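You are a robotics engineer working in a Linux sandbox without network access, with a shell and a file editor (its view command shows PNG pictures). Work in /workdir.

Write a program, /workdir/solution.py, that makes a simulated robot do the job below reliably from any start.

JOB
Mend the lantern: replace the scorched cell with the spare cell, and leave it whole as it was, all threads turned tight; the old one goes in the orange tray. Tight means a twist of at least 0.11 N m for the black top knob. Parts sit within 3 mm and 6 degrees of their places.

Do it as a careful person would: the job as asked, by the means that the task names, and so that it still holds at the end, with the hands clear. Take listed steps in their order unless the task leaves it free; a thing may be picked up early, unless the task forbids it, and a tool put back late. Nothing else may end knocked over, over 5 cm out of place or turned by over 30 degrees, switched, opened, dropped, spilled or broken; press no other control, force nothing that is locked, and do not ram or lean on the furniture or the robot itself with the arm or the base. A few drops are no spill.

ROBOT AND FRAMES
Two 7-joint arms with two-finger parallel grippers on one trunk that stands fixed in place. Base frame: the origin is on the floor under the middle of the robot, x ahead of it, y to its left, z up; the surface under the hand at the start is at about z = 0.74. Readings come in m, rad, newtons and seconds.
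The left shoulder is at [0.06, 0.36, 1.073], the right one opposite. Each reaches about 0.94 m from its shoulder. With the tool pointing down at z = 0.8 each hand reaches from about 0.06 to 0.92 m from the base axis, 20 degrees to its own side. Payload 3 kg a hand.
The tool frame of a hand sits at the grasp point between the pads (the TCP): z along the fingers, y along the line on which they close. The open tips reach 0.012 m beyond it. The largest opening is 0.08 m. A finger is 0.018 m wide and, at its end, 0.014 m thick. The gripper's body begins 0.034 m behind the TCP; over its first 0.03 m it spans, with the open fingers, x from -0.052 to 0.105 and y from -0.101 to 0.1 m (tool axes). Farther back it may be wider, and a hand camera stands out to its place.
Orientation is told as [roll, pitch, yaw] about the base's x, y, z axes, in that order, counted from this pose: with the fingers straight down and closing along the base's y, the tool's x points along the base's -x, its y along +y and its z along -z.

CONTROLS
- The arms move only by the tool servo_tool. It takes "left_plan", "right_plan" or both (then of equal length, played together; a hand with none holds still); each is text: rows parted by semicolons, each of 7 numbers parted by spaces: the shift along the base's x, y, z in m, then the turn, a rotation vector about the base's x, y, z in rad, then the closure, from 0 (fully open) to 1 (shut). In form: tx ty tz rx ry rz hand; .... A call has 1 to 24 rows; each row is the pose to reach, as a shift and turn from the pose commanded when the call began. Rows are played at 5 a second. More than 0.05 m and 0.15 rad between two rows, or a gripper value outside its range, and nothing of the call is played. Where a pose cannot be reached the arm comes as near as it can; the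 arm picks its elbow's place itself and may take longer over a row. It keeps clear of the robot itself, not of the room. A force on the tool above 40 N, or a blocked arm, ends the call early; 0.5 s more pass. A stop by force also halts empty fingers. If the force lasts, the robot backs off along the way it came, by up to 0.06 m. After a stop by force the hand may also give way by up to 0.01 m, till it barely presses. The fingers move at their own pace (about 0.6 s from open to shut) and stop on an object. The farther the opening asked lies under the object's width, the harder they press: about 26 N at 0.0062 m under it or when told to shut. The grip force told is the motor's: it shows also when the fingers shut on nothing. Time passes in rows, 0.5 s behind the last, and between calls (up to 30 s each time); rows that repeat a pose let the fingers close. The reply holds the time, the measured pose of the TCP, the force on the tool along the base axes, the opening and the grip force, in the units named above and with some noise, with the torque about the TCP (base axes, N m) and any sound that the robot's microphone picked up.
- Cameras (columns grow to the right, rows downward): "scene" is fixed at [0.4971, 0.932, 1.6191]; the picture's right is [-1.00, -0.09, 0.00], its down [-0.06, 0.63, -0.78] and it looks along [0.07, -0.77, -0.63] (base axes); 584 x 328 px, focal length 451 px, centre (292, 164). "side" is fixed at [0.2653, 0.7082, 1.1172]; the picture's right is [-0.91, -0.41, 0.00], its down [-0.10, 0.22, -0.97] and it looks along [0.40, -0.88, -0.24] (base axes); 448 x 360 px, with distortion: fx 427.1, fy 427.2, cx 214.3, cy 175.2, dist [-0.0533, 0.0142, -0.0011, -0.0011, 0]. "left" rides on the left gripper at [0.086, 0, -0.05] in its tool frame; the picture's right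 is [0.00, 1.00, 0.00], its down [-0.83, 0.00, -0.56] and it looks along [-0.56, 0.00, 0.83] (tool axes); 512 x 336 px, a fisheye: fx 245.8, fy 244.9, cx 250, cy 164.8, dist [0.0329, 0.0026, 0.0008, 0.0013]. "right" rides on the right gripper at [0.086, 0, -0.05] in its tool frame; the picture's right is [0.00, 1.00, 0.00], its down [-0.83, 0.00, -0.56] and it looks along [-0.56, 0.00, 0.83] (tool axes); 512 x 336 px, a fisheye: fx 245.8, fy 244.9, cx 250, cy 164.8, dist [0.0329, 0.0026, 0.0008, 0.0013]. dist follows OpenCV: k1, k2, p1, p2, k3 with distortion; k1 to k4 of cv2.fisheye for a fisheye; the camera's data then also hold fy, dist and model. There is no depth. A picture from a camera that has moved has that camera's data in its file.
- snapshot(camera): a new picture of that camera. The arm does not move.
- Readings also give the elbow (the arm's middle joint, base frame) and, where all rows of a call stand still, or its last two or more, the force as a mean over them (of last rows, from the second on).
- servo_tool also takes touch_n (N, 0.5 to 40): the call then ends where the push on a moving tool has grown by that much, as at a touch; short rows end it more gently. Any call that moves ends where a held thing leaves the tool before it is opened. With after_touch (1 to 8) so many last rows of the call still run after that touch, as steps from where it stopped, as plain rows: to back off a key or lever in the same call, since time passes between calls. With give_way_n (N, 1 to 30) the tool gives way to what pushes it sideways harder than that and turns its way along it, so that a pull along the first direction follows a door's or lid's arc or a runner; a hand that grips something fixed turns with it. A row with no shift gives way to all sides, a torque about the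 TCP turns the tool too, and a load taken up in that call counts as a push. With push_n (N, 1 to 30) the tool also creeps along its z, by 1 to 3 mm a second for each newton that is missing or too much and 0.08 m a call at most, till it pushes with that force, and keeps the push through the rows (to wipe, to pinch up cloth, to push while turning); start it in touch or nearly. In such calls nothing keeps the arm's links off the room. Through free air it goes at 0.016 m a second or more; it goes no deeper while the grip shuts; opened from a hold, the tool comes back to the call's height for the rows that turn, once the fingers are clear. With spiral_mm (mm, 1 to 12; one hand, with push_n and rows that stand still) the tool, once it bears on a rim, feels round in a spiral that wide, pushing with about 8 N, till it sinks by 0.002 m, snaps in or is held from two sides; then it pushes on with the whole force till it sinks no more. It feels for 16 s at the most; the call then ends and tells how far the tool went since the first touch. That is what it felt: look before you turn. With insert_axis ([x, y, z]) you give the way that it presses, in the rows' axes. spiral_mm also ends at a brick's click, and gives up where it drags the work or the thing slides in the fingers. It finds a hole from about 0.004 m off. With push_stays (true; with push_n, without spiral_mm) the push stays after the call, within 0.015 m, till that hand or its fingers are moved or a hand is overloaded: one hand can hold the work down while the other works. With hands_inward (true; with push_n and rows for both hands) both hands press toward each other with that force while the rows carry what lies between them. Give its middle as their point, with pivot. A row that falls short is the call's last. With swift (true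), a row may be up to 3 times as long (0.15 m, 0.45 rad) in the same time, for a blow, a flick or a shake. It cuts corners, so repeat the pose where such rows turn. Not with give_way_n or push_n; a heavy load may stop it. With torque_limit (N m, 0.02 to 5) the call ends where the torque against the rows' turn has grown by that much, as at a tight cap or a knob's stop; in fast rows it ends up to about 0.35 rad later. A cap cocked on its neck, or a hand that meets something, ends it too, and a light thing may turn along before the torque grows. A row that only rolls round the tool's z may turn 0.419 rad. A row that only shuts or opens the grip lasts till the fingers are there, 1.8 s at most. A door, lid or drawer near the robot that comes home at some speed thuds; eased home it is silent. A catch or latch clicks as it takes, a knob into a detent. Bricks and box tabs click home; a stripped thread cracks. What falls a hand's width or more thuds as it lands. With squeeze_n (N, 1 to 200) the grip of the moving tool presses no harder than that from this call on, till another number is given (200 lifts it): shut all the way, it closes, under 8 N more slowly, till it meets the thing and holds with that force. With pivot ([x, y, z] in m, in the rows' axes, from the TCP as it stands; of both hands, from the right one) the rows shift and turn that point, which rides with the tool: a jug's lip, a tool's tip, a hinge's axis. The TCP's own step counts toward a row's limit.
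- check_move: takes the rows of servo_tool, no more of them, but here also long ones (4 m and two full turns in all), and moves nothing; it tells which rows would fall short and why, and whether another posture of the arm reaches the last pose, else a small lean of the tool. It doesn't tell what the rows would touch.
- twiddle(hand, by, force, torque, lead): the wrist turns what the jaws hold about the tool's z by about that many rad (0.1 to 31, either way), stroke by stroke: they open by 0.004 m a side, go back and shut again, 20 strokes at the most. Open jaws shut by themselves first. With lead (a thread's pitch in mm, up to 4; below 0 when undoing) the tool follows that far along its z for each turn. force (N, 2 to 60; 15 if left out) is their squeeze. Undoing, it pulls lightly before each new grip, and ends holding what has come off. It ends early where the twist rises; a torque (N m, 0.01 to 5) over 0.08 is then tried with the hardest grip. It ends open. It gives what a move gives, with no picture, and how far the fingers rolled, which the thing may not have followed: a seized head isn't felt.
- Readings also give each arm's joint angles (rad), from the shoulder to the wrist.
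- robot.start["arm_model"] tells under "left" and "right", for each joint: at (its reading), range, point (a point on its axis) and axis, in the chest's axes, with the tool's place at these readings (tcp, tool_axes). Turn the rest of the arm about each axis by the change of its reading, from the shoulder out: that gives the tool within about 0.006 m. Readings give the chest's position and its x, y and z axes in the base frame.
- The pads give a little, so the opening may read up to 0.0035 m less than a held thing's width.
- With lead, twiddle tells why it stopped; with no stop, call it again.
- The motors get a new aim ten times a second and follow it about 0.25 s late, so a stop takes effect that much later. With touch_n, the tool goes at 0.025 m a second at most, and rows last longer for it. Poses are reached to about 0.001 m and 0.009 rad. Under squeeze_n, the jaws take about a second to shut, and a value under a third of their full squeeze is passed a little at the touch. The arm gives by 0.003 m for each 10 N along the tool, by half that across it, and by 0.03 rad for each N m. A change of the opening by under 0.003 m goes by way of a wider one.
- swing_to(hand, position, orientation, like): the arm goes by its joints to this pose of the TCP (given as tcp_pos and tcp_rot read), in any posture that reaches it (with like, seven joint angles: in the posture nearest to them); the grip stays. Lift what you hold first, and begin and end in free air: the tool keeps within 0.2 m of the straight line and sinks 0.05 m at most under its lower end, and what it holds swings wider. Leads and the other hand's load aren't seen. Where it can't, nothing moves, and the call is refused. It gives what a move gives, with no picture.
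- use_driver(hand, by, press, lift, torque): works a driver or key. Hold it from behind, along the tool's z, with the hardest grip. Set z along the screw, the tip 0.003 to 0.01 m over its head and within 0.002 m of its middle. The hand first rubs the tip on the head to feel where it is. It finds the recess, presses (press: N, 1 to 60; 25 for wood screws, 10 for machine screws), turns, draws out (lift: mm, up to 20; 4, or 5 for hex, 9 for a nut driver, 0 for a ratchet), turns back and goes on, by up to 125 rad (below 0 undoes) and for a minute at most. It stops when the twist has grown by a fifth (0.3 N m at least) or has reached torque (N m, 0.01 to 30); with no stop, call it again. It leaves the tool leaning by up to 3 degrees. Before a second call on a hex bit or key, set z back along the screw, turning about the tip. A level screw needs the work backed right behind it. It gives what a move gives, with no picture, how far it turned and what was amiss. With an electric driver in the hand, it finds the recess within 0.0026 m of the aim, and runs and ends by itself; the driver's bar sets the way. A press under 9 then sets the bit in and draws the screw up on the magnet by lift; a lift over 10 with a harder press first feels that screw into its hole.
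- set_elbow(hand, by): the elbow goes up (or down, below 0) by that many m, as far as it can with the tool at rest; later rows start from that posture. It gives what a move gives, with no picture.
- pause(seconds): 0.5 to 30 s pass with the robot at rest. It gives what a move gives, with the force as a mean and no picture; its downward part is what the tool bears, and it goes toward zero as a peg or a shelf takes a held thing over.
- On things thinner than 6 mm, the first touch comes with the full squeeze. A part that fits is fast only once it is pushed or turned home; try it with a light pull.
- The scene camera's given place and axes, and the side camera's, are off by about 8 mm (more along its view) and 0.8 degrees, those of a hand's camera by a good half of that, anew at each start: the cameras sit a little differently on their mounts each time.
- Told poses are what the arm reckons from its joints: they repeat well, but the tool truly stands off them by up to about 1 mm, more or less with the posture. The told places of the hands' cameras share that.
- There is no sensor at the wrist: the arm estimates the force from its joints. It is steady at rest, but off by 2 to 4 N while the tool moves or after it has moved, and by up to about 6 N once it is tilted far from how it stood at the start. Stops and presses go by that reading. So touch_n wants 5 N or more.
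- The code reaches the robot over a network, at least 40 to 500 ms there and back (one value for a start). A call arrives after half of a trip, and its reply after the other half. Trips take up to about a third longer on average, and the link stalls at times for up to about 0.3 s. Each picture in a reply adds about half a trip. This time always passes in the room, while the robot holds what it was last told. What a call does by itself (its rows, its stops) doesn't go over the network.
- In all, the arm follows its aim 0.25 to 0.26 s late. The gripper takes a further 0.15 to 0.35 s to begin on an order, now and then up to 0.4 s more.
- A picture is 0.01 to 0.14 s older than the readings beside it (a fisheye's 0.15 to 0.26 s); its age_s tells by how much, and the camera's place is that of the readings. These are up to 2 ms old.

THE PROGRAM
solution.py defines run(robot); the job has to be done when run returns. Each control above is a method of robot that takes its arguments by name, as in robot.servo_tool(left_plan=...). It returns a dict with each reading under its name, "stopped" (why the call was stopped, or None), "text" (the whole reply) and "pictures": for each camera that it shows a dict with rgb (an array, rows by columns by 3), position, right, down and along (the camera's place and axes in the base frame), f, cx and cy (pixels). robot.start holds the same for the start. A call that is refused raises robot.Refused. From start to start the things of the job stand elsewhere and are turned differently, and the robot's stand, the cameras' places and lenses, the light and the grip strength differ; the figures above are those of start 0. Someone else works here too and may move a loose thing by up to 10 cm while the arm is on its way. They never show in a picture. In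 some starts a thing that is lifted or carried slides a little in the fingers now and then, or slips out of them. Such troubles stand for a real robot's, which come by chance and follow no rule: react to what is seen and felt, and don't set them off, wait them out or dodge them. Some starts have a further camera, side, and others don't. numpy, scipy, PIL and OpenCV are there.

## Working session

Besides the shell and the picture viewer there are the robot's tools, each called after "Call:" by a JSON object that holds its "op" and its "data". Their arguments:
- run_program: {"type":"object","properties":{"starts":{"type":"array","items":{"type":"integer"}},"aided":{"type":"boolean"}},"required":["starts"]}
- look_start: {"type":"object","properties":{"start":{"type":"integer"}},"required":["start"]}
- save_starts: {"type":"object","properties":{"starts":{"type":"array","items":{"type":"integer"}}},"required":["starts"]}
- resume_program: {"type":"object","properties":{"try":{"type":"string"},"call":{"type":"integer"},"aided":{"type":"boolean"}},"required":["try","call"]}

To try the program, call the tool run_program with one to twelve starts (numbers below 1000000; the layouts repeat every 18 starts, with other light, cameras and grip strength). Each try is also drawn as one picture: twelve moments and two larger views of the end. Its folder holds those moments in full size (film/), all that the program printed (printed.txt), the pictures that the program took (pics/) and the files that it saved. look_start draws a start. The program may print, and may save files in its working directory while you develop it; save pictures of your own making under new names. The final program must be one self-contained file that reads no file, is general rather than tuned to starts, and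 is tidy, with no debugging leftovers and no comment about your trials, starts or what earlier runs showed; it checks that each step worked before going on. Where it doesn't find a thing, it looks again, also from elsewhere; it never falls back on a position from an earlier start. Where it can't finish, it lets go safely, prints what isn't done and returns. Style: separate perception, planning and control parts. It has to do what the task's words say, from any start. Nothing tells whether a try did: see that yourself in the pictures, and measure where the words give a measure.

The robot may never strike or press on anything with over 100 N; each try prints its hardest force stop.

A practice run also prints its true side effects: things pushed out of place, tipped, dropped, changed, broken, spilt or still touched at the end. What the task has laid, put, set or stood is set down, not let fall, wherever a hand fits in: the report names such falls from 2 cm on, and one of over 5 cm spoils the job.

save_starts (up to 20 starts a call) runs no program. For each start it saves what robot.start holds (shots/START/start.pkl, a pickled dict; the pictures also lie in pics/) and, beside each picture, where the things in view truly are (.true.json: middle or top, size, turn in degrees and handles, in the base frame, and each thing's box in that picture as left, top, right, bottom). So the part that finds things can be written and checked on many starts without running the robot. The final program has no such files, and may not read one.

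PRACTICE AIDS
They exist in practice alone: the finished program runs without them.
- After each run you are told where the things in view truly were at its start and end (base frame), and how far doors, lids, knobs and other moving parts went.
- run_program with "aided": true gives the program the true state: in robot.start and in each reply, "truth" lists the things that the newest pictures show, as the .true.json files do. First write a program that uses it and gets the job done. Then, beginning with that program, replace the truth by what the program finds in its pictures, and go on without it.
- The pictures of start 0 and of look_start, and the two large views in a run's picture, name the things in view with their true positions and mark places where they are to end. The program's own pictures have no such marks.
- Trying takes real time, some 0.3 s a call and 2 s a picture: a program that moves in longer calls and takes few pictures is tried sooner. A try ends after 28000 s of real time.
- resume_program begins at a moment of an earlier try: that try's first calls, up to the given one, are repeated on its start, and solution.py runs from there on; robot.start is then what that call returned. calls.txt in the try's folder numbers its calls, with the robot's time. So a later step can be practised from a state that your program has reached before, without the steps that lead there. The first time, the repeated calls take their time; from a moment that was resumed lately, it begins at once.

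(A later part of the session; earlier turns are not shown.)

```bash
cd /workdir; grep -h CHECK runs/016_start5/log.txt | cut -c1-1500; for s in 5 15 16 17 19 20 21 25; do echo "=== $s"; grep -E "knob_hover|un[0-9]|un_|knob_in|insert knob| on[0-9]| A|   B| B |tight|done|STOPPED|MOVED|SOUND" runs/016_start$s/log.txt | grep -v tray | sed -e 's/inhand//; s/tilt 0//' | cut -c1-200; done | head -150
```

```text
CHECK {'stopped': None, 'text': 'right hand would fall short: row 2, 3 (row 2: the arm is stretched; short by 0.379 m and 0.0 rad; another posture of the arm reaches the last pose)', 'right hand would fall short': 'row 2, 3 (row 2: the arm is stretched; short by 0.379 m and 0.0 rad; another posture of the arm reaches the last pose)', 'pictures': {}}
CHECK {'stopped': None, 'text': 'right hand would fall short: row 2 (row 2: joint 7 at its end (1 is at the shoulder); short by 0.0 m and 0.698 rad; another posture of the arm reaches the last pose)', 'right hand would fall short': 'row 2 (row 2: joint 7 at its end (1 is at the shoulder); short by 0.0 m and 0.698 rad; another posture of the arm reaches the last pose)', 'pictures': {}}
CHECK {'stopped': None, 'text': 'every row is in reach', 'every row is in reach': '', 'pictures': {}}
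=== 5
t36 c10 p008 knob_hover w=0.0499 F=[ 1.3 -0.4 -0.1]  knob [0.704, -0.11, 0.874] yaw -141.0   [ 0.3  0.6 55.5] foot [ 0.7038 -0.1104] yaw -141.0
t48 c15 p009 un0 w=0.0398 F=[ 2.1 -1.3 -0.9]  knob [0.704, -0.11, 0.875] yaw 71.0   [-0.6 -0.5  5.1] foot [ 0.7038 -0.1104] yaw -141.0
t75 c26 p010 un3 w=0.0396 F=[-0.1 -0.5 -0.2]  knob [0.705, -0.109, 0.876] yaw -15.0   [0.4 1.3 5.7] foot [ 0.7044 -0.1091] yaw -139.0
t98 c33 p011 un6 w=0.0398 F=[-1.  -1.   0.2]  knob [0.705, -0.109, 0.878] yaw -100.0   [ 0.2 -0.1  5.9] foot [ 0.7047 -0.1094] yaw -138.0
t122 c42 p012 un9 w=0.0400 F=[-1.1  0.1  0.3]  knob [0.704, -0.108, 0.88] yaw 175.0   [1.8 0.1 4.8] foot [ 0.7036 -0.1083] yaw -132.0
t127 c44 p013 un_last w=0.0281 F=[ 0.5 -0.8  1.3]  knob [0.704, -0.107, 0.881] yaw 26.0   [-1.3 -0.6  5.4] foot [ 0.7046 -0.1083] yaw -132.0
t129 c45 p014 un_pull w=0.0281 F=[-0.2 -0.4  0.1]  knob [0.703, -0.107, 0.885] yaw 25.0 tilt 1  [-1.5  0.1  5.4] foot [ 0.7046 -0.1083] yaw -132.0
   MOVED black top knob [0.541, -0.18, 0.769] [0.541, -0.18, 0.75] -123.0
   MOVED lantern hood [0.62, -0.319, 0.815] [0.62, -0.32, 0.795] -132.0
   MOVED white lamp deck [0.539, 0.0, 0.776] [0.54, 0.001, 0.757] -131.0
   MOVED scorched cell [0.828, 0.074, 0.763] [0.832, 0.076, 0.753] 120.0
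t362 c168 p063 knob_hover w=0.0800 F=[ 0.7  0.1 -1. ]  knob [0.541, -0.18, 0.75] yaw -123.0   [-0.   0.3 55. ] foot [ 0.7046 -0.1093] yaw -132.0
   insert knob (0, 0) True h 5.6 xy [-0.3  0.3] [-0.4 -1.   0.7]
t386 c183 p068 knob_in w=0.0281 F=[-0.4 -1.   0.7]  knob [0.704, -0.109, 0.88] yaw 25.0   [-1.6 -0.4  4.5] foot [ 0.7046 -0.1093] yaw -132.0
t392 c184 p069 on0 w=0.0400 F=[-0.3 -1.3 -0.1]  knob [0.705, -0.109, 0.879] yaw 173.0   [-0.7 -0.9  5. ] foot [ 0.7053 -0.109 ] yaw -133.0
t408 c191 p070 on2 w=0.0398 F=[ 0.2 -1.1  0.3]  knob [0.705, -0.109, 0.878] yaw 108.0   [0.6 1.1 5.8] foot [ 0.7047 -0.1084] yaw -138.0
t426 c198 p071 on4 w=0.0405 F=[ 1.  -0.1  0.3]  knob [0.705, -0.108, 0.877] yaw 44.0   [-0.3 -1.   5.1] foot [ 0.7047 -0.1084] yaw -138.0
t440 c201 p072 on6 w=0.0396 F=[ 0.5 -0.7 -1. ]  knob [0.705, -0.108, 0.876] yaw -19.0   [-0.9 -0.3  5.5] foot [ 0.7044 -0.1081] yaw -139.0
t456 c207 p073 on8 w=0.0398 F=[-0.8 -1.3 -0.8]  knob [0.705, -0.108, 0.875] yaw -81.0   [ 0.9 -0.2  5.5] foot [ 0.7044 -0.1081] yaw -139.0
   A False -0.698 [-0.01  0.1   0.05] [ 0.4 -0.4  3. ]
t467 c213 p074 A0 w=0.0276 F=[ 0.4 -0.4  3. ]  knob [0.705, -0.108, 0.874] yaw 90.0   [0.  0.4 5.3] foot [ 0.7044 -0.1081] yaw -139.0
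   STOPPED stopped in row 14 (right hand): the torque grew by the amount asked; the commanded pose is now the measured one [ 0.7055 -0.1077  0.879 ]
   A True 0.8010040000026666 [-0.16 -0.09  0.17] [ 0.9 -0.4  0.4]
t487 c223 p075 A1 w=0.0281 F=[ 0.9 -0.4  0.4]  knob [0.705, -0.108, 0.874] yaw -12.0   [0.6 0.1 5. ] foot [ 0.7054 -0.1081] yaw -139.0
t498 c229 p076 B w=0.0400 F=[ 0.8 -0.6  0. ]  knob [0.705, -0.108, 0.874] yaw -12.0   [0.3 0.3 4.8] foot [ 0.7054 -0.1081] yaw -139.0
   B 2.484993999986 [0.06 0.17 0.24] [ 0.5 -2.3  3. ]
t502 c232 p077 tight0 w=0.0276 F=[ 0.5 -2.3  3. ]  knob [0.705, -0.108, 0.874] yaw -19.0   [ 0.6 -0.1  5.8] foot [ 0.7054 -0.1081] yaw -139.0
   B 2.36 [ 0.01 -0.07  0.07] [ 1.9 -0.2  2.4]
t503 c233 p078 tight1 w=0.0276 F=[ 1.9 -0.2  2.4]  knob [0.706, -0.108, 0.874] yaw -26.0   [0.4 0.2 5.8] foot [ 0.706  -0.1073] yaw -144.0
t506 c235 p079 done w=0.0598 F=[ 0.6 -0.3 -1.6]  knob [0.706, -0.108, 0.874] yaw -26.0   [ 0.2 -0.8 64.3] foot [ 0.706  -0.1073] yaw -144.0
=== 15
t35 c10 p008 knob_hover w=0.0499 F=[-0.4  1.8 -0.8]  knob [0.62, -0.258, 0.874] yaw -86.0   [ 0.2 -0.4 55.7] foot [ 0.6198 -0.2579] yaw -86.0
t45 c15 p009 un0 w=0.0397 F=[-0.3 -0.2 -2. ]  knob [0.62, -0.258, 0.875] yaw 126.0   [ 0.2 -0.6  5.5] foot [ 0.6198 -0.2579] yaw -86.0
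t66 c20 p010 un3 w=0.0403 F=[-1.4  1.5  0.2]  knob [0.621, -0.258, 0.876] yaw 44.0   [0.1 1.1 6.6] foot [ 0.6207 -0.2579] yaw -84.0
t87 c27 p011 un6 w=0.0397 F=[-0.9  1.3 -1. ]  knob [0.621, -0.258, 0.878] yaw -41.0   [ 0.6 -0.1  4.5] foot [ 0.6207 -0.2579] yaw -84.0
t108 c32 p012 un9 w=0.0400 F=[-0.4  0.7 -0.5]  knob [0.621, -0.258, 0.88] yaw -124.0   [0.3 0.3 5.4] foot [ 0.6212 -0.2578] yaw -83.0
t112 c34 p013 un_last w=0.0279 F=[-1.6 -0.1  0.4]  knob [0.621, -0.258, 0.88] yaw 88.0   [0.5 0.3 5.8] foot [ 0.6212 -0.2578] yaw -83.0
t114 c35 p014 un_pull w=0.0279 F=[-1.3  1.3 -1.5]  knob [0.621, -0.257, 0.885] yaw 88.0   [ 0.  -0.3  5.9] foot [ 0.6212 -0.2578] yaw -83.0
   MOVED black top knob [0.48, -0.16, 0.77] [0.48, -0.16, 0.75] -61.0
   MOVED lantern hood [0.701, -0.08, 0.815] [0.7, -0.081, 0.795] -83.0
   MOVED white lamp deck [0.559, -0.061, 0.777] [0.559, -0.061, 0.757] -83.0
   MOVED scorched cell [0.811, -0.247, 0.763] [0.814, -0.247, 0.753] 98.0
t325 c157 p063 knob_hover w=0.0800 F=[0.5 1.2 1.1]  knob [0.48, -0.16, 0.75] yaw -61.0   [-0.1 -0.1 54.7] foot [ 0.6212 -0.2578] yaw -83.0
   insert knob (0, 0) True h 5.6 xy [ 0.2 -0.3] [-0.9  2.   2. ]
t347 c170 p068 knob_in w=0.0279 F=[-0.9  2.   2. ]  knob [0.622, -0.258, 0.88] yaw 87.0   [ 0.4 -0.5  4.9] foot [ 0.6212 -0.2588] yaw -83.0
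t353 c171 p069 on0 w=0.0400 F=[-1.3  1.4 -0.6]  knob [0.621, -0.258, 0.879] yaw -125.0   [0.2 0.5 5.8] foot [ 0.6212 -0.2588] yaw -83.0
t370 c179 p070 on2 w=0.0397 F=[0.3 1.  0.6]  knob [0.621, -0.259, 0.878] yaw 170.0   [1.1 1.6 6.4] foot [ 0.6207 -0.2589] yaw -84.0
t387 c186 p071 on4 w=0.0394 F=[-0.1  1.1 -0.6]  knob [0.621, -0.259, 0.877] yaw 104.0   [0.2 0.1 5. ] foot [ 0.6207 -0.2589] yaw -84.0
t399 c188 p072 on6 w=0.0406 F=[ 0.6  0.5 -0.9]  knob [0.621, -0.259, 0.876] yaw 39.0   [-0.3 -0.1  5.6] foot [ 0.6207 -0.2589] yaw -84.0
t412 c190 p073 on8 w=0.0394 F=[1.1 0.5 0.1]  knob [0.621, -0.259, 0.875] yaw -25.0   [-0.1 -0.6  5.1] foot [ 0.6217 -0.2589] yaw -84.0
   A False -0.6980120000039993 [0.1  0.11 0.16] [-1.9  4.4  5.6]
t424 c196 p074 A0 w=0.0276 F=[-1.9  4.4  5.6]  knob [0.622, -0.259, 0.874] yaw 147.0   [-0.8  0.4  5.6] foot [ 0.6213 -0.2589] yaw -85.0
   STOPPED stopped in row 11 (right hand): the torque grew by the amount asked; the commanded pose is now the measured one [ 0.6217 -0.2591  0.8789]
   A True 1.1569939999859997 [ 0.15  0.1  -0.1 ] [-1.2  0.7 -0.9]
t442 c204 p075 A1 w=0.0279 F=[-1.2  0.7 -0.9]  knob [0.622, -0.259, 0.874] yaw 63.0   [-0.2 -0.2  4.9] foot [ 0.6216 -0.2587] yaw -82.0
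t451 c210 p076 B w=0.0397 F=[ 1.6  2.3 -0.6]  knob [0.622, -0.259, 0.874] yaw 63.0   [ 0.1 -1.2  5.4] foot [ 0.6216 -0.2587] yaw -82.0
   B 2.487 [-0.15  0.32  0.11] [0.5 0.4 3.5]
t454 c213 p077 tight0 w=0.0279 F=[0.5 0.4 3.5]  knob [0.622, -0.259, 0.874] yaw 56.0   [ 0.1 -0.4  5.5] foot [ 0.6217 -0.2599] yaw -84.0
   B 2.365 [ 0.12 -0.09  0.27] [-0.9 -0.5  3.4]
t456 c214 p078 tight1 w=0.0279 F=[-0.9 -0.5  3.4]  knob [0.622, -0.259, 0.874] yaw 49.0   [ 0.  -0.6  5.4] foot [ 0.6218 -0.2599] yaw -86.0
   B 2.248 [0.05 0.23 0.24] [ 0.7 -0.4  2.5]
t458 c215 p079 tight2 w=0.0279 F=[ 0.7 -0.4  2.5]  knob [0.621, -0.259, 0.874] yaw 43.0   [-0.5  0.1  5.4] foot [ 0.621 -0.259] yaw -90.0
t460 c217 p080 done w=0.0598 F=[0.2 0.3 0. ]  knob [0.621, -0.259, 0.874] yaw 42.0   [-0.8 -0.1 63.9] foot [ 0.621 -0.259] yaw -90.0
=== 16
   MOVED copper link [0.505, 0.55, 0.745] [0.505, 0.66, 0.745] -90.0
   MOVED copper link [0.505, 0.66, 0.745] [0.505, 0.55, 0.745] -90.0
t34 c10 p008 knob_hover w=0.0501 F=[0.5 0.5 0.3]  knob [0.672, -0.324, 0.874] yaw -61.0   [-0.8  0.  55.8] foot [ 0.6726 -0.3247] yaw -61.0
t43 c14 p009 un0 w=0.0400 F=[-0.5 -0.1 -1.2]  knob [0.672, -0.324, 0.875] yaw 151.0   [ 0.5 -0.5  5.6] foot [ 0.6726 -0.3247] yaw -61.0
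t68 c26 p010 un3 w=0.0395 F=[ 0.6  0.5 -0.9]  knob [0.671, -0.325, 0.876] yaw 67.0   [ 0.2 -1.3  5.7] foot [ 0.6712 -0.325 ] yaw -62.0
t89 c32 p011 un6 w=0.0403 F=[ 1.5 -1.4 -1.1]  knob [0.669, -0.324, 0.878] yaw -16.0   [ 1.2 -1.6  6.2] foot [ 0.67   -0.3235] yaw -60.0
t113 c44 p012 un9 w=0.0395 F=[-0.5 -0.2 -0.8]  knob [0.668, -0.324, 0.88] yaw -98.0   [ 1.2 -0.8  5.3] foot [ 0.6688 -0.324 ] yaw -58.0
t118 c47 p013 un_last w=0.0277 F=[ 0.5 -2.1 -0.7]  knob [0.668, -0.324, 0.881] yaw 114.0   [-0.8  0.3  5. ] foot [ 0.6688 -0.324 ] yaw -58.0
t119 c48 p014 un_pull w=0.0277 F=[-0.6 -0.1 -0.4]  knob [0.667, -0.323, 0.886] yaw 114.0   [-1.1 -0.   4.7] foot [ 0.6688 -0.324 ] yaw -58.0
   MOVED black top knob [0.582, -0.479, 0.769] [0.582, -0.479, 0.75] -43.0
   MOVED lantern hood [0.499, -0.06, 0.815] [0.5, -0.061, 0.795] -58.0
   MOVED white lamp deck [0.478, -0.4, 0.778] [0.478, -0.399, 0.757] -63.0
   MOVED copper link [0.505, 0.55, 0.745] [0.505, 0.66, 0.745] -90.0
   MOVED scorched cell [0.828, -0.027, 0.763] [0.83, -0.026, 0.753] 114.0
   MOVED copper link [0.505, 0.55, 0.745] [0.505, 0.66, 0.745] -90.0
   MOVED copper link [0.505, 0.66, 0.745] [0.505, 0.55, 0.745] -90.0
   MOVED copper link [0.505, 0.66, 0.745] [0.505, 0.55, 0.745] -90.0
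t318 c165 p063 knob_hover w=0.0795 F=[ 1.  -0.2 -0.5]  knob [0.582, -0.479, 0.75] yaw -43.0   [-0.2 -0.4 54.6] foot [ 0.6688 -0.324 ] yaw -58.0
   insert knob (0, 0) True h 6.1 xy [ 0.1 -0.6] [ 0.5 -0.3 -1. ]
t336 c176 p068 knob_in w=0.0274 F=[ 0.5 -0.3 -1. ]  knob [0.669, -0.324, 0.88] yaw 106.0   [ 0.3 -0.2  4.7] foot [ 0.6688 -0.324 ] yaw -58.0
   MOVED copper link [0.505, 0.66, 0.745] [0.505, 0.55, 0.745] -90.0
t342 c177 p069 on0 w=0.0403 F=[ 1.1 -0.1  0.3]  knob [0.668, -0.324, 0.879] yaw -107.0   [0.1 0.6 5.3] foot [ 0.6684 -0.3243] yaw -59.0
   MOVED copper link [0.505, 0.55, 0.745] [0.505, 0.66, 0.745] -90.0
t357 c182 p070 on2 w=0.0406 F=[ 0.8  0.5 -0.7]  knob [0.668, -0.324, 0.878] yaw -170.0   [-0.2 -0.8  6.2] foot [ 0.668  -0.3245] yaw -60.0
   MOVED copper link [0.505, 0.66, 0.745] [0.505, 0.55, 0.745] -90.0
t373 c189 p071 on4 w=0.0395 F=[ 0.6  1.  -0.3]  knob [0.668, -0.325, 0.877] yaw 125.0   [0.7 1.2 5.8] foot [ 0.668  -0.3245] yaw -60.0
t388 c195 p072 on6 w=0.0398 F=[ 1.1 -2.  -1.2]  knob [0.668, -0.325, 0.876] yaw 60.0   [-0.4  0.8  5.7] foot [ 0.668  -0.3245] yaw -60.0
t403 c200 p073 on8 w=0.0398 F=[ 0.3 -0.7 -1. ]  knob [0.668, -0.325, 0.875] yaw -4.0   [-0.   0.1  5.1] foot [ 0.668  -0.3245] yaw -60.0
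   A False -0.7019959999973331 [0.07 0.04 0.  ] [ 0.5 -0.6  5.3]
t412 c203 p074 A0 w=0.0277 F=[ 0.5 -0.6  5.3]  knob [0.668, -0.325, 0.874] yaw 166.0   [ 0.6 -0.2  5.8] foot [ 0.668  -0.3245] yaw -60.0
   STOPPED stopped in row 10 (right hand): the torque grew by the amount asked; the commanded pose is now the measured one [ 0.6685 -0.3243  0.8787]
   A True 1.2770000000000001 [0.15 0.28 0.16] [ 2.2 -0.5  0. ]
t430 c213 p075 A1 w=0.0274 F=[ 2.2 -0.5  0. ]  knob [0.668, -0.325, 0.874] yaw 90.0   [0.8 0.3 4.7] foot [ 0.6688 -0.325 ] yaw -58.0
t438 c219 p076 B w=0.0403 F=[ 0.1 -1.1  0.4]  knob [0.668, -0.325, 0.874] yaw 90.0   [0.  0.8 4.5] foot [ 0.6688 -0.325 ] yaw -58.0
   B 2.4820100000766674 [-0.12  0.04  0.22] [ 0.  -0.5  3.4]
t442 c222 p077 tight0 w=0.0280 F=[ 0.  -0.5  3.4]  knob [0.668, -0.324, 0.874] yaw 84.0   [-0.2 -0.1  4.4] foot [ 0.668  -0.3245] yaw -60.0
   B 2.368010000076667 [0.05 0.02 0.23] [ 0.2 -1.4  3.4]
t443 c223 p078 tight1 w=0.0280 F=[ 0.2 -1.4  3.4]  knob [0.668, -0.324, 0.874] yaw 77.0   [-0.2 -0.1  4.4] foot [ 0.668  -0.3245] yaw -60.0
   B 2.2450270006885162 [ 0.1  -0.06  0.14] [2.8 1.  2.7]
t445 c224 p079 tight2 w=0.0280 F=[2.8 1.  2.7]  knob [0.669, -0.324, 0.874] yaw 70.0   [ 0.6 -0.2  4.6] foot [ 0.6688 -0.3242] yaw -63.0
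   B 2.122 [ 0.12 -0.04  0.22] [-1.7 -1.5  1.8]
t446 c225 p080 tight3 w=0.0280 F=[-1.7 -1.5  1.8]  knob [0.668, -0.326, 0.874] yaw 63.0   [0.5 0.7 4.4] foot [ 0.6687 -0.3251] yaw -68.0
t448 c227 p081 done w=0.0599 F=[ 0.2 -1.  -0.8]  knob [0.668, -0.326, 0.874] yaw 63.0   [ 1.3  1.3 63.6] foot [ 0.6687 -0.3251] yaw -68.0
=== 17
t35 c10 p008 knob_hover w=0.0499 F=[0.7 1.1 0.2]  knob [0.715, -0.199, 0.874] yaw -69.0   [-0.1  0.2 55.9] foot [ 0.7153 -0.1983] yaw -69.0
t43 c12 p009 un0 w=0.0400 F=[0.2 1.6 0.4]  knob [0.715, -0.199, 0.875] yaw 143.0   [ 0.1 -0.4  4.7] foot [ 0.7153 -0.1983] yaw -69.0
t67 c20 p010 un3 w=0.0403 F=[0.6 1.6 0.5]  knob [0.715, -0.199, 0.876] yaw 60.0   [-0.1 -0.   6. ] foot [ 0.7142 -0.1989] yaw -67.0
t89 c27 p011 un6 w=0.0398 F=[-0.5  0.6  1.1]  knob [0.715, -0.199, 0.878] yaw -24.0   [ 0.2 -0.2  5.6] foot [ 0.7142 -0.1989] yaw -67.0
t110 c32 p012 un9 w=0.0405 F=[0.1 1.2 0.6]  knob [0.715, -0.199, 0.88] yaw -107.0   [-0.5  0.4  5.2] foot [ 0.7146 -0.1998] yaw -66.0
t114 c34 p013 un_last w=0.0276 F=[-0.3  2.2  0.5]  knob [0.715, -0.199, 0.881] yaw 105.0   [-0.4  0.1  5.1] foot [ 0.7146 -0.1998] yaw -66.0
t116 c35 p014 un_pull w=0.0276 F=[0.3 2.2 0.3]  knob [0.715, -0.199, 0.886] yaw 105.0   [-0.6  0.   5.3] foot [ 0.7146 -0.1998] yaw -66.0
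   MOVED black top knob [0.54, -0.18, 0.769] [0.54, -0.179, 0.75] -43.0
   MOVED lantern hood [0.52, -0.38, 0.815] [0.52, -0.381, 0.795] -66.0
   MOVED white lamp deck [0.54, -0.02, 0.777] [0.54, -0.021, 0.757] -66.0
   MOVED scorched cell [0.83, 0.073, 0.763] [0.832, 0.074, 0.753] 119.0
t339 c157 p063 knob_hover w=0.0800 F=[0.2 0.6 0.1]  knob [0.54, -0.179, 0.75] yaw -43.0   [ 0.9 -0.2 55.1] foot [ 0.7146 -0.1998] yaw -66.0
   insert knob (0, 0) True h 5.6 xy [-0.5 -0.3] [-0.1 -0.7  1.6]
t363 c172 p068 knob_in w=0.0274 F=[-0.1 -0.7  1.6]  knob [0.714, -0.2, 0.88] yaw 106.0   [-1.2  0.4  4.4] foot [ 0.7146 -0.1998] yaw -66.0
   MOVED green lantern foot [0.704, -0.176, 0.806] [0.71, -0.176, 0.806] -77.0
t369 c173 p069 on0 w=0.0405 F=[1.  0.3 0.1]  knob [0.716, -0.202, 0.879] yaw -107.0   [1.3 1.8 4.7] foot [ 0.7158 -0.2013] yaw -77.0
t385 c179 p070 on2 w=0.0396 F=[ 0.7  0.4 -0.2]  knob [0.716, -0.202, 0.878] yaw -172.0   [0.6 0.5 5.1] foot [ 0.7158 -0.2023] yaw -77.0
t400 c184 p071 on4 w=0.0400 F=[0.7 0.4 1.1]  knob [0.716, -0.202, 0.877] yaw 124.0   [-0.6 -0.   6.6] foot [ 0.7154 -0.2024] yaw -78.0
t418 c192 p072 on6 w=0.0400 F=[ 0.7  0.1 -0.2]  knob [0.715, -0.203, 0.876] yaw 59.0   [-0.7  1.4  5.3] foot [ 0.7154 -0.2024] yaw -78.0
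t434 c198 p073 on8 w=0.0400 F=[0.6 1.  0.7]  knob [0.714, -0.203, 0.875] yaw -6.0   [0.3 0.9 4.3] foot [ 0.715  -0.2035] yaw -79.0
   A False -0.696 [0.13 0.18 0.11] [-0.8 -1.9  5.6]
t444 c203 p074 A0 w=0.0281 F=[-0.8 -1.9  5.6]  knob [0.714, -0.203, 0.874] yaw 165.0   [0.5 0.1 6.4] foot [ 0.715  -0.2035] yaw -79.0
   STOPPED stopped in row 5 (right hand): the torque grew by the amount asked; the commanded pose is now the measured one [ 0.7148 -0.2034  0.8793]
   A True 2.042007999989333 [0.12 0.01 0.21] [1.1 0.2 1. ]
t462 c213 p075 A1 w=0.0276 F=[1.1 0.2 1. ]  knob [0.715, -0.203, 0.874] yaw 133.0   [-0.3 -0.3  5.3] foot [ 0.715  -0.2035] yaw -79.0
t470 c219 p076 B w=0.0405 F=[-0.1 -0.5  0.8]  knob [0.715, -0.203, 0.874] yaw 133.0   [-0.2  0.1  5.9] foot [ 0.715  -0.2035] yaw -79.0
   B 2.482 [ 0.13 -0.09  0.24] [-1.2 -0.1  3.5]
t474 c222 p077 tight0 w=0.0276 F=[-1.2 -0.1  3.5]  knob [0.715, -0.203, 0.874] yaw 125.0   [-0.3 -0.5  6. ] foot [ 0.715  -0.2035] yaw -79.0
   B 2.361 [0.28 0.12 0.2 ] [0.2 0.4 3.4]
t475 c223 p078 tight1 w=0.0276 F=[0.2 0.4 3.4]  knob [0.715, -0.203, 0.874] yaw 118.0   [-0.3 -0.6  6. ] foot [ 0.715  -0.2035] yaw -79.0
   B 2.238994000001 [0.17 0.02 0.32] [-0.1 -0.1  4. ]
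t477 c224 p079 tight2 w=0.0276 F=[-0.1 -0.1  4. ]  knob [0.715, -0.203, 0.874] yaw 111.0   [-0.4 -0.5  6. ] foot [ 0.715  -0.2035] yaw -79.0
   B 2.126 [0.14 0.21 0.16] [-0.3  0.4  3.5]
t479 c225 p080 tight3 w=0.0276 F=[-0.3  0.4  3.5]  knob [0.715, -0.203, 0.874] yaw 105.0   [-0.5 -0.5  6. ] foot [ 0.715  -0.2035] yaw -79.0
   B 2.0019970000034997 [ 0.16 -0.04  0.23] [-1.1 -0.7  4.1]
t480 c226 p081 tight4 w=0.0276 F=[-1.1 -0.7  4.1]  knob [0.715, -0.203, 0.874] yaw 98.0   [-0.6 -0.4  5.9] foot [ 0.715  -0.2035] yaw -79.0
   B 1.8869940000010001 [0.2  0.15 0.16] [-1.  -0.1  3.8]
t482 c227 p082 tight5 w=0.0276 F=[-1.  -0.1  3.8]  knob [0.715, -0.203, 0.874] yaw 91.0   [-0.7 -0.3  5.9] foot [ 0.715  -0.2035] yaw -79.0
   B 1.7639970000035001 [0.34 0.   0.31] [-1.   0.7  5.1]
t484 c228 p083 tight6 w=0.0276 F=[-1.   0.7  5.1]  knob [0.715, -0.203, 0.874] yaw 84.0   [-0.1 -0.3  5.9] foot [ 0.7145 -0.2026] yaw -80.0
   B 1.646 [0.06 0.07 0.21] [0.7 0.9 3.3]
```

```bash
cd /workdir; ls runs/016_start6 runs/016_start6/film | head -90; cat runs/016_start6/calls.txt | tail -22 | cut -c1-250; grep -l "old_parked" runs/01[456]*/log.txt runs/01[456]*/printed.txt
```

```text
runs/016_start6:
calls.txt
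film
film.png
log.txt
p001_survey0.pkl
p002_survey1.pkl
p003_calib0.pkl
p004_calib1.pkl
p005_calib2.pkl
p006_calib3.pkl
p007_calib4.pkl
p008_knob_hover.pkl
p009_un0.pkl
p010_un3.pkl
p011_un6.pkl
p012_un9.pkl
p013_un_last.pkl
p014_un_pull.pkl
p015_knob_lifted.pkl
p016_knob_carried.pkl
p017_knob_parked.pkl
p018_hood_hover.pkl
p019_hood_around.pkl
p020_hood_gripped.pkl
p021_hood_lifted.pkl
p022_hood_carried.pkl
p023_hood_parked.pkl
p024_deck_hover.pkl
p025_deck_around.pkl
p026_deck_gripped.pkl
p027_deck_lifted.pkl
p028_deck_carried.pkl
p029_deck_parked.pkl
p030_cells.pkl
p031_old_hover.pkl
p032_old_around.pkl
p033_old_gripped.pkl
p034_old_lifted.pkl
p035_old_carried.pkl
p036_old_parked.pkl
p037_old_hover.pkl
p038_old_around.pkl
p039_old_gripped.pkl
p040_old_lifted.pkl
p041_tray_look.pkl
p042_lost0.pkl
p043_lost1.pkl
pics
printed.txt
solution.py

runs/016_start6/film:
00_0s.png
01_16s.png
02_37s.png
03_55s.png
04_79s.png
05_100s.png
06_122s.png
07_146s.png
08_175s.png
09_194s.png
10_231s.png
11_256s.png
136 230.9 s servo_tool
137 235.4 s servo_tool
138 237.5 s servo_tool
139 237.7 s snapshot
140 239.1 s servo_tool
141 240.2 s servo_tool
142 241.1 s servo_tool
143 242.0 s servo_tool
144 242.9 s servo_tool
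145 243.1 s snapshot
146 244.7 s servo_tool
147 244.9 s snapshot
148 246.3 s servo_tool
149 246.5 s snapshot
150 248.5 s servo_tool
151 251.1 s servo_tool
152 251.3 s snapshot
153 252.5 s servo_tool
154 254.1 s servo_tool
155 254.3 s snapshot
156 255.9 s servo_tool
157 256.2 s snapshot
runs/016_start18/log.txt
runs/016_start20/log.txt
runs/016_start21/log.txt
runs/016_start4/log.txt
runs/016_start6/log.txt
runs/014_start0/printed.txt
runs/015_start11/printed.txt
runs/015_start13/printed.txt
runs/015_start2/printed.txt
runs/015_start3/printed.txt
runs/015_start4/printed.txt
runs/015_start6/printed.txt
```

```bash
cd /workdir; for s in 17 19 20 21 25; do echo "=== $s"; grep -E "knob_hover|un[0-9]|un_|_in |_on |insert knob| on[0-9]| A|   B| B |tight|done|STOPPED|SOUND" runs/016_start$s/log.txt | grep -v -E "tray|copper" | sed -e 's/inhand//; s/tilt 0//; s/F=\[[^]]*\]//; s/w=0.0[0-9]*//; s/^t[0-9]* c[0-9]* p[0-9]*//' | cut -c1-130; done | tail -n +30 | head -170
```

```text
   B 2.361 [0.28 0.12 0.2 ] [0.2 0.4 3.4]
 tight1    knob [0.715, -0.203, 0.874] yaw 118.0   [-0.3 -0.6  6. ] foot [ 0.715  -0.2035] yaw -79.0
   B 2.238994000001 [0.17 0.02 0.32] [-0.1 -0.1  4. ]
 tight2    knob [0.715, -0.203, 0.874] yaw 111.0   [-0.4 -0.5  6. ] foot [ 0.715  -0.2035] yaw -79.0
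   B 2.126 [0.14 0.21 0.16] [-0.3  0.4  3.5]
 tight3    knob [0.715, -0.203, 0.874] yaw 105.0   [-0.5 -0.5  6. ] foot [ 0.715  -0.2035] yaw -79.0
   B 2.0019970000034997 [ 0.16 -0.04  0.23] [-1.1 -0.7  4.1]
 tight4    knob [0.715, -0.203, 0.874] yaw 98.0   [-0.6 -0.4  5.9] foot [ 0.715  -0.2035] yaw -79.0
   B 1.8869940000010001 [0.2  0.15 0.16] [-1.  -0.1  3.8]
 tight5    knob [0.715, -0.203, 0.874] yaw 91.0   [-0.7 -0.3  5.9] foot [ 0.715  -0.2035] yaw -79.0
   B 1.7639970000035001 [0.34 0.   0.31] [-1.   0.7  5.1]
 tight6    knob [0.715, -0.203, 0.874] yaw 84.0   [-0.1 -0.3  5.9] foot [ 0.7145 -0.2026] yaw -80.0
   B 1.646 [0.06 0.07 0.21] [0.7 0.9 3.3]
 tight7    knob [0.715, -0.203, 0.874] yaw 77.0   [-0.1  0.3  5.9] foot [ 0.7146 -0.2027] yaw -82.0
   B 1.5239999999999996 [0.11 0.07 0.47] [-0.7  0.2  3.4]
 tight8    knob [0.715, -0.203, 0.874] yaw 71.0   [-0.4  0.3  5.9] foot [ 0.7152 -0.2028] yaw -83.0
   B 1.4020000000000001 [ 0.4  -0.16  0.28] [-0.8  0.4  4.1]
 tight9    knob [0.715, -0.203, 0.874] yaw 64.0   [-0.4  0.4  5.9] foot [ 0.7152 -0.2028] yaw -83.0
 done    knob [0.715, -0.203, 0.874] yaw 64.0   [-0.4  0.4 64.4] foot [ 0.7152 -0.2028] yaw -83.0
=== 19
 knob_hover    knob [0.803, -0.159, 0.874] yaw -75.0   [-0.1 -0.3 54.6] foot [ 0.8027 -0.1581] yaw -75.0
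 un0    knob [0.803, -0.159, 0.875] yaw 136.0   [ 0.2 -0.2  5.4] foot [ 0.8032 -0.159 ] yaw -74.0
 un3    knob [0.804, -0.16, 0.876] yaw 52.0   [-2.1  0.3  6.1] foot [ 0.804  -0.1597] yaw -72.0
 un6    knob [0.804, -0.16, 0.878] yaw -31.0   [-1.3  0.3  5.5] foot [ 0.8045 -0.1596] yaw -71.0
 un9    knob [0.805, -0.162, 0.88] yaw -115.0   [-2.7  0.2  6.1] foot [ 0.8053 -0.1623] yaw -69.0
 un_last    knob [0.806, -0.163, 0.88] yaw 97.0   [1.3 0.1 5.5] foot [ 0.8057 -0.1621] yaw -68.0
 un_pull    knob [0.807, -0.163, 0.886] yaw 97.0 tilt 1  [ 1.5 -0.2  4.6] foot [ 0.8047 -0.1621] yaw -68.0
 spare_in    spare [0.789, -0.168, 0.787] yaw 167.0   [ 8.9 -0.2 16.5] foot [ 0.8047 -0.1621] yaw -68.0
 deck_in    deck [0.805, -0.162, 0.836] yaw -68.0   [-0.6 -0.8  7.8] foot [ 0.8047 -0.1621] yaw -68.0
 deck_on    deck [0.805, -0.162, 0.836] yaw -68.0   [-0.5 -1.2 84. ] foot [ 0.8047 -0.1621] yaw -68.0
 hood_in    hood [0.804, -0.163, 0.809] yaw -69.0   [ 0.6 -0.9 40.6] foot [ 0.8047 -0.1621] yaw -68.0
 hood_on    hood [0.804, -0.163, 0.809] yaw -69.0   [  1.   -0.8 111.2] foot [ 0.8047 -0.1621] yaw -68.0
 knob_hover    knob [0.68, -0.02, 0.75] yaw -51.0   [ 0.1  0.1 54.8] foot [ 0.8047 -0.1621] yaw -68.0
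   insert knob (0, 0) True h 5.9 xy [ 0.4 -0.5] [-0.8 -0.1 -0.5]
 knob_in    knob [0.805, -0.162, 0.88] yaw 98.0   [ 0.8 -0.   5.1] foot [ 0.8043 -0.1623] yaw -69.0
 on0    knob [0.805, -0.162, 0.879] yaw -113.0   [0.7 0.1 5. ] foot [ 0.8057 -0.1621] yaw -68.0
 on2    knob [0.806, -0.162, 0.878] yaw -178.0   [ 0.8 -0.5  6.1] foot [ 0.8053 -0.1623] yaw -69.0
 on4    knob [0.806, -0.162, 0.877] yaw 118.0   [-0.2 -0.1  5.9] foot [ 0.8063 -0.1623] yaw -69.0
 on6    knob [0.808, -0.162, 0.876] yaw 53.0   [ 1.7 -0.6  4.9] foot [ 0.8073 -0.1623] yaw -69.0
 on8    knob [0.81, -0.162, 0.875] yaw -12.0   [ 1.2 -0.9  4.8] foot [ 0.8099 -0.1614] yaw -70.0
   A False -0.6949900000283336 [-0.23 -0.02  0.2 ] [-1.1  0.5  3.3]
 A0    knob [0.811, -0.162, 0.874] yaw 158.0 tilt 1  [-1.5 -0.1  5.8] foot [ 0.811  -0.1617] yaw -72.0
   STOPPED stopped in row 14 (right hand): the torque grew by the amount asked; the commanded pose is now the measured one [ 0.810
   A True 0.7220389990184866 [-0.05  0.01 -0.04] [-0.6 -0.5  0.2]
 A1    knob [0.813, -0.162, 0.874] yaw 56.0   [-1.9 -1.   4.8] foot [ 0.813  -0.1625] yaw -79.0
 B    knob [0.813, -0.162, 0.874] yaw 56.0   [-0.3  0.1  5.7] foot [ 0.813  -0.1625] yaw -79.0
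   B 2.49 [-0.18  0.07  0.28] [0.1 0.  2.5]
 tight0    knob [0.813, -0.162, 0.874] yaw 50.0   [-0.2  0.   5.4] foot [ 0.8126 -0.1627] yaw -82.0
   B 2.361988000283999 [-0.24 -0.2   0.1 ] [-2.9  1.5  3.2]
 tight1    knob [0.813, -0.162, 0.874] yaw 44.0   [0.7 0.2 5.4] foot [ 0.8128 -0.1619] yaw -86.0
 done    knob [0.813, -0.162, 0.874] yaw 44.0   [ 0.8 -0.2 64.8] foot [ 0.8128 -0.1619] yaw -86.0
=== 20
 knob_hover    knob [0.706, -0.14, 0.874] yaw -125.0   [ 0.3  0.4 55.1] foot [ 0.7051 -0.1403] yaw -125.0
 un0    knob [0.706, -0.14, 0.875] yaw 87.0   [ 0.2 -0.4  4.6] foot [ 0.7061 -0.1403] yaw -125.0
 un3    knob [0.707, -0.14, 0.876] yaw 1.0   [-0.3  0.1  6.5] foot [ 0.7068 -0.1398] yaw -123.0
 un6    knob [0.707, -0.14, 0.878] yaw -85.0   [-0.4  0.5  6.8] foot [ 0.7072 -0.14  ] yaw -122.0
 un9    knob [0.707, -0.14, 0.88] yaw -168.0   [0.6 0.6 5.4] foot [ 0.7072 -0.14  ] yaw -122.0
 un_last    knob [0.708, -0.14, 0.881] yaw 43.0   [ 0.5 -0.6  5. ] foot [ 0.7072 -0.141 ] yaw -122.0
 un_pull    knob [0.707, -0.14, 0.886] yaw 43.0   [0.4 0.6 4.9] foot [ 0.7072 -0.141 ] yaw -122.0
 spare_in    spare [0.693, -0.132, 0.787] yaw -135.0 tilt 1  [ 8.  -0.1 16.5] foot [ 0.7072 -0.141 ] yaw -122.0
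 deck_in    deck [0.707, -0.141, 0.836] yaw -120.0   [0.5 0.3 6.4] foot [ 0.7072 -0.141 ] yaw -122.0
 deck_on    deck [0.707, -0.141, 0.836] yaw -120.0   [ 0.7  0.6 84.2] foot [ 0.7072 -0.141 ] yaw -122.0
 hood_in    hood [0.708, -0.14, 0.809] yaw -122.0   [ 0.1 -0.2 40.4] foot [ 0.7072 -0.141 ] yaw -122.0
 hood_on    hood [0.708, -0.14, 0.809] yaw -122.0   [  0.8   0.2 110.9] foot [ 0.7072 -0.141 ] yaw -122.0
 knob_hover    knob [0.56, -0.041, 0.75] yaw -106.0   [-0.5 -0.  54.6] foot [ 0.7072 -0.141 ] yaw -122.0
   insert knob (0, 0) True h 5.5 xy [1.  0.4] [1.  1.2 0.1]
 knob_in    knob [0.708, -0.141, 0.88] yaw 44.0   [0.2 0.3 4.3] foot [ 0.7082 -0.14  ] yaw -122.0
 on0    knob [0.708, -0.143, 0.879] yaw -169.0   [1.9 1.4 4.8] foot [ 0.7077 -0.143 ] yaw -126.0
 on2    knob [0.708, -0.143, 0.878] yaw 128.0   [0.9 0.7 5.2] foot [ 0.7084 -0.1428] yaw -127.0
 on4    knob [0.708, -0.143, 0.877] yaw 66.0   [-0.5 -0.3  5.6] foot [ 0.7087 -0.1424] yaw -138.0
 on6    knob [0.709, -0.144, 0.876] yaw 2.0   [ 0.7 -0.2  4.9] foot [ 0.7088 -0.1434] yaw -141.0
 on8    knob [0.709, -0.143, 0.875] yaw -62.0   [-0.3 -1.5  5.4] foot [ 0.7095 -0.143 ] yaw -142.0
   A False -0.6930280003826672 [ 0.01  0.05 -0.02] [-2.1 -1.3  4.8]
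 A0    knob [0.709, -0.143, 0.874] yaw 109.0   [-0.3  0.   5.8] foot [ 0.7095 -0.143 ] yaw -142.0
   STOPPED stopped in row 13 (right hand): the torque grew by the amount asked; the commanded pose is now the measured one [ 0.709
   A True 0.8549979999976669 [-0.05  0.03  0.15] [0.7 1.2 0. ]
 A1    knob [0.709, -0.143, 0.874] yaw 9.0   [0.1 0.1 5.4] foot [ 0.7091 -0.1427] yaw -140.0
 B    knob [0.709, -0.143, 0.874] yaw 9.0   [-0.1 -0.   5.1] foot [ 0.7091 -0.1427] yaw -140.0
   B 2.48 [-0.01 -0.02  0.23] [0.3 0.2 3.1]
 tight0    knob [0.709, -0.143, 0.874] yaw 3.0   [-0.1  0.1  4.9] foot [ 0.7091 -0.1427] yaw -140.0
   B 2.359007999989333 [-0.07  0.09  0.22] [0.5 0.5 3.8]
 tight1    knob [0.709, -0.143, 0.874] yaw -2.0   [-0.1  0.1  4.8] foot [ 0.7088 -0.1434] yaw -141.0
   B 2.243 [0.05 0.   0.14] [-0.2 -0.1  2.5]
 tight2    knob [0.709, -0.143, 0.874] yaw -8.0   [-0.   0.1  4.7] foot [ 0.7095 -0.143 ] yaw -142.0
   B 2.121004000002667 [ 0.08 -0.02  0.29] [-1.  -0.6  2. ]
 tight3    knob [0.709, -0.143, 0.874] yaw -14.0   [-0.3  0.1  4.6] foot [ 0.7097 -0.1429] yaw -145.0
   B 1.9989999999999997 [0.   0.07 0.26] [ 0.8 -0.1  3.3]
 tight4    knob [0.709, -0.143, 0.874] yaw -20.0   [-0.2 -0.1  4.4] foot [ 0.7095 -0.143 ] yaw -150.0
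 done    knob [0.709, -0.143, 0.874] yaw -20.0   [ 0.2  0.1 63.7] foot [ 0.7095 -0.143 ] yaw -150.0
=== 21
 knob_hover    knob [0.704, -0.159, 0.874] yaw -146.0   [-0.5 -0.1 55.2] foot [ 0.7044 -0.1585] yaw -146.0
 un0    knob [0.704, -0.159, 0.875] yaw 66.0   [ 1.  -0.2  5.4] foot [ 0.7044 -0.1585] yaw -146.0
 un3    knob [0.703, -0.159, 0.876] yaw -17.0   [ 0.  -0.8  6.4] foot [ 0.7032 -0.1596] yaw -143.0
 un6    knob [0.702, -0.159, 0.878] yaw -102.0   [ 0.  -1.3  5.9] foot [ 0.7018 -0.1594] yaw -141.0
 un9    knob [0.702, -0.161, 0.88] yaw 175.0   [-1.9 -0.9  5.1] foot [ 0.702  -0.1607] yaw -137.0
 un_last    knob [0.702, -0.161, 0.88] yaw 27.0   [-0.3  0.7  5.3] foot [ 0.702  -0.1607] yaw -137.0
 un_pull    knob [0.701, -0.161, 0.886] yaw 27.0 tilt 1  [-1.2  0.7  5. ] foot [ 0.702  -0.1607] yaw -137.0
 spare_in    spare [0.691, -0.149, 0.787] yaw 167.0 tilt 1  [ 6.3 -1.1 16.7] foot [ 0.702  -0.1607] yaw -137.0
 deck_in    deck [0.702, -0.16, 0.836] yaw -138.0   [-0.1 -0.4  6.8] foot [ 0.702  -0.1607] yaw -137.0
 deck_on    deck [0.702, -0.16, 0.836] yaw -138.0   [ 0.1 -0.2 84.3] foot [ 0.702  -0.1607] yaw -137.0
 hood_in    hood [0.702, -0.161, 0.809] yaw -137.0 tilt 1  [-0.6 -0.6 39.9] foot [ 0.702  -0.1607] yaw -137.0
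 hood_on    hood [0.702, -0.16, 0.809] yaw -137.0   [ -1.2   0.3 110.7] foot [ 0.702  -0.1607] yaw -137.0
 knob_hover    knob [0.559, -0.06, 0.75] yaw -122.0   [-0.3 -0.3 54.7] foot [ 0.702  -0.1607] yaw -137.0
   insert knob (0, 0) True h 5.6 xy [ 0.4 -0. ] [-0.3  0.2  0.8]
 knob_in    knob [0.702, -0.16, 0.88] yaw 26.0   [-0.   0.3  4.4] foot [ 0.702  -0.1607] yaw -137.0
 on0    knob [0.701, -0.161, 0.879] yaw 174.0   [-0.1  2.7  5.1] foot [ 0.7011 -0.1607] yaw -140.0
 on2    knob [0.701, -0.162, 0.878] yaw 109.0   [0.8 0.8 6.1] foot [ 0.7001 -0.1627] yaw -140.0
 on4    knob [0.701, -0.163, 0.877] yaw 44.0   [0.1 0.3 5.1] foot [ 0.701  -0.1628] yaw -148.0
 on6    knob [0.7, -0.164, 0.876] yaw -21.0   [0.3 2.2 5.8] foot [ 0.7    -0.1632] yaw -152.0
 on8    knob [0.7, -0.165, 0.875] yaw -83.0   [-0.2  1.4  4.8] foot [ 0.7001 -0.1652] yaw -157.0
   A False -0.702 [ 0.01 -0.21  0.08] [0.5 1.3 5.6]
 A0    knob [0.7, -0.166, 0.874] yaw 89.0   [ 0.1 -1.4  5.2] foot [ 0.7001 -0.1652] yaw -157.0
   STOPPED stopped in row 17 (right hand): the torque grew by the amount asked; the commanded pose is now the measured one [ 0.699
   A True 0.16599000002833364 [ 0.13 -0.37 -0.08] [-1.5  0.1  2.7]
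 A1    knob [0.699, -0.167, 0.874] yaw -48.0   [ 0.7 -0.6  4.7] foot [ 0.6983 -0.1666] yaw -172.0
 B    knob [0.699, -0.167, 0.874] yaw -48.0   [-0.4 -0.2  5.2] foot [ 0.6983 -0.1666] yaw -172.0
   B 2.483013999904333 [-0.16 -0.07  0.13] [-1.2  0.5  3.8]
 tight0    knob [0.698, -0.168, 0.874] yaw -54.0   [-0.6  1.3  5.1] foot [ 0.698  -0.1674] yaw -177.0
 done    knob [0.698, -0.168, 0.874] yaw -54.0   [-0.7  1.4 63.9] foot [ 0.698  -0.1674] yaw -177.0
=== 25
 knob_hover    knob [0.755, -0.123, 0.874] yaw -104.0   [-0.3 -0.1 55.2] foot [ 0.7547 -0.1232] yaw -104.0
 un0    knob [0.755, -0.123, 0.875] yaw 109.0   [0.1 0.1 4.9] foot [ 0.7552 -0.1233] yaw -103.0
 un3    knob [0.755, -0.124, 0.876] yaw 25.0   [-1.2 -0.6  5.8] foot [ 0.755  -0.1245] yaw -101.0
 un6    knob [0.755, -0.125, 0.878] yaw -59.0   [-0.4 -0.7  6. ] foot [ 0.7555 -0.1246] yaw -100.0
 un9    knob [0.756, -0.126, 0.88] yaw -143.0   [-1.8  0.4  5.2] foot [ 0.7563 -0.1269] yaw -96.0
 un_last    knob [0.757, -0.128, 0.88] yaw 69.0   [2.1 1.1 6.5] foot [ 0.7563 -0.1269] yaw -96.0
 un_pull    knob [0.757, -0.128, 0.886] yaw 69.0   [1.1 0.2 5.8] foot [ 0.7563 -0.1269] yaw -96.0
 spare_in    spare [0.739, -0.125, 0.787] yaw 142.0   [ 6.4 -1.3 17. ] foot [ 0.7557 -0.1269] yaw -95.0
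 deck_in    deck [0.756, -0.126, 0.836] yaw -97.0   [ 0.7 -0.9  6.9] foot [ 0.7557 -0.1269] yaw -95.0
 deck_on    deck [0.756, -0.126, 0.836] yaw -97.0   [ 0.9 -1.1 83.6] foot [ 0.7557 -0.1269] yaw -95.0
 hood_in    hood [0.756, -0.127, 0.809] yaw -96.0 tilt 1  [-0.7 -0.3 39.9] foot [ 0.7557 -0.1269] yaw -95.0
 hood_on    hood [0.755, -0.127, 0.809] yaw -96.0   [ -0.4  -0.2 110.6] foot [ 0.7557 -0.1269] yaw -95.0
 knob_hover    knob [0.6, -0.201, 0.75] yaw -80.0   [-0.3  0.7 55. ] foot [ 0.7557 -0.1269] yaw -95.0
   insert knob (0, 0) True h 6.3 xy [-0.3 -0.3] [-0.1  0.8  1. ]
 knob_in    knob [0.755, -0.127, 0.88] yaw 70.0   [1.6 1.  5.2] foot [ 0.7557 -0.1269] yaw -95.0
 on0    knob [0.754, -0.129, 0.879] yaw -142.0   [1.5 3.  6.3] foot [ 0.7545 -0.1286] yaw -100.0
 on2    knob [0.755, -0.13, 0.878] yaw 153.0   [1.2 0.1 6.3] foot [ 0.7556 -0.1304] yaw -102.0
 on4    knob [0.756, -0.132, 0.877] yaw 89.0   [2.2 1.5 5.9] foot [ 0.7556 -0.1314] yaw -102.0
 on6    knob [0.757, -0.134, 0.876] yaw 24.0   [1.5 0.5 4.4] foot [ 0.7567 -0.1342] yaw -104.0
 on8    knob [0.758, -0.137, 0.875] yaw -41.0   [1.9 1.9 4.9] foot [ 0.758  -0.1367] yaw -108.0
   A False -0.6930000000000001 [-0.33 -0.11 -0.12] [-1.9  3.2  4.1]
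 A0    knob [0.759, -0.138, 0.874] yaw 130.0 tilt 1  [-2.1 -0.8  5.9] foot [ 0.7585 -0.1366] yaw -109.0
   STOPPED stopped in row 15 (right hand): the torque grew by the amount asked; the commanded pose is now the measured one [ 0.759
   A True 0.552 [-0.26 -0.12 -0.01] [-0.7  2.4  0.1]
 A1    knob [0.761, -0.14, 0.874] yaw 15.0   [-1.4 -1.3  3.9] foot [ 0.761  -0.1395] yaw -120.0
 B    knob [0.761, -0.14, 0.874] yaw 15.0   [0.  0.1 4.7] foot [ 0.761  -0.1395] yaw -120.0
   B 2.4860100000766674 [-0.36  0.36  0.  ] [ 0.3 -2.5  3.8]
 tight0    knob [0.76, -0.142, 0.874] yaw 8.0   [-0.2  0.4  4.7] foot [ 0.7597 -0.142 ] yaw -126.0
 done    knob [0.76, -0.142, 0.874] yaw 8.0   [ 0.6  2.8 63.5] foot [ 0.7597 -0.142 ] yaw -126.0
```

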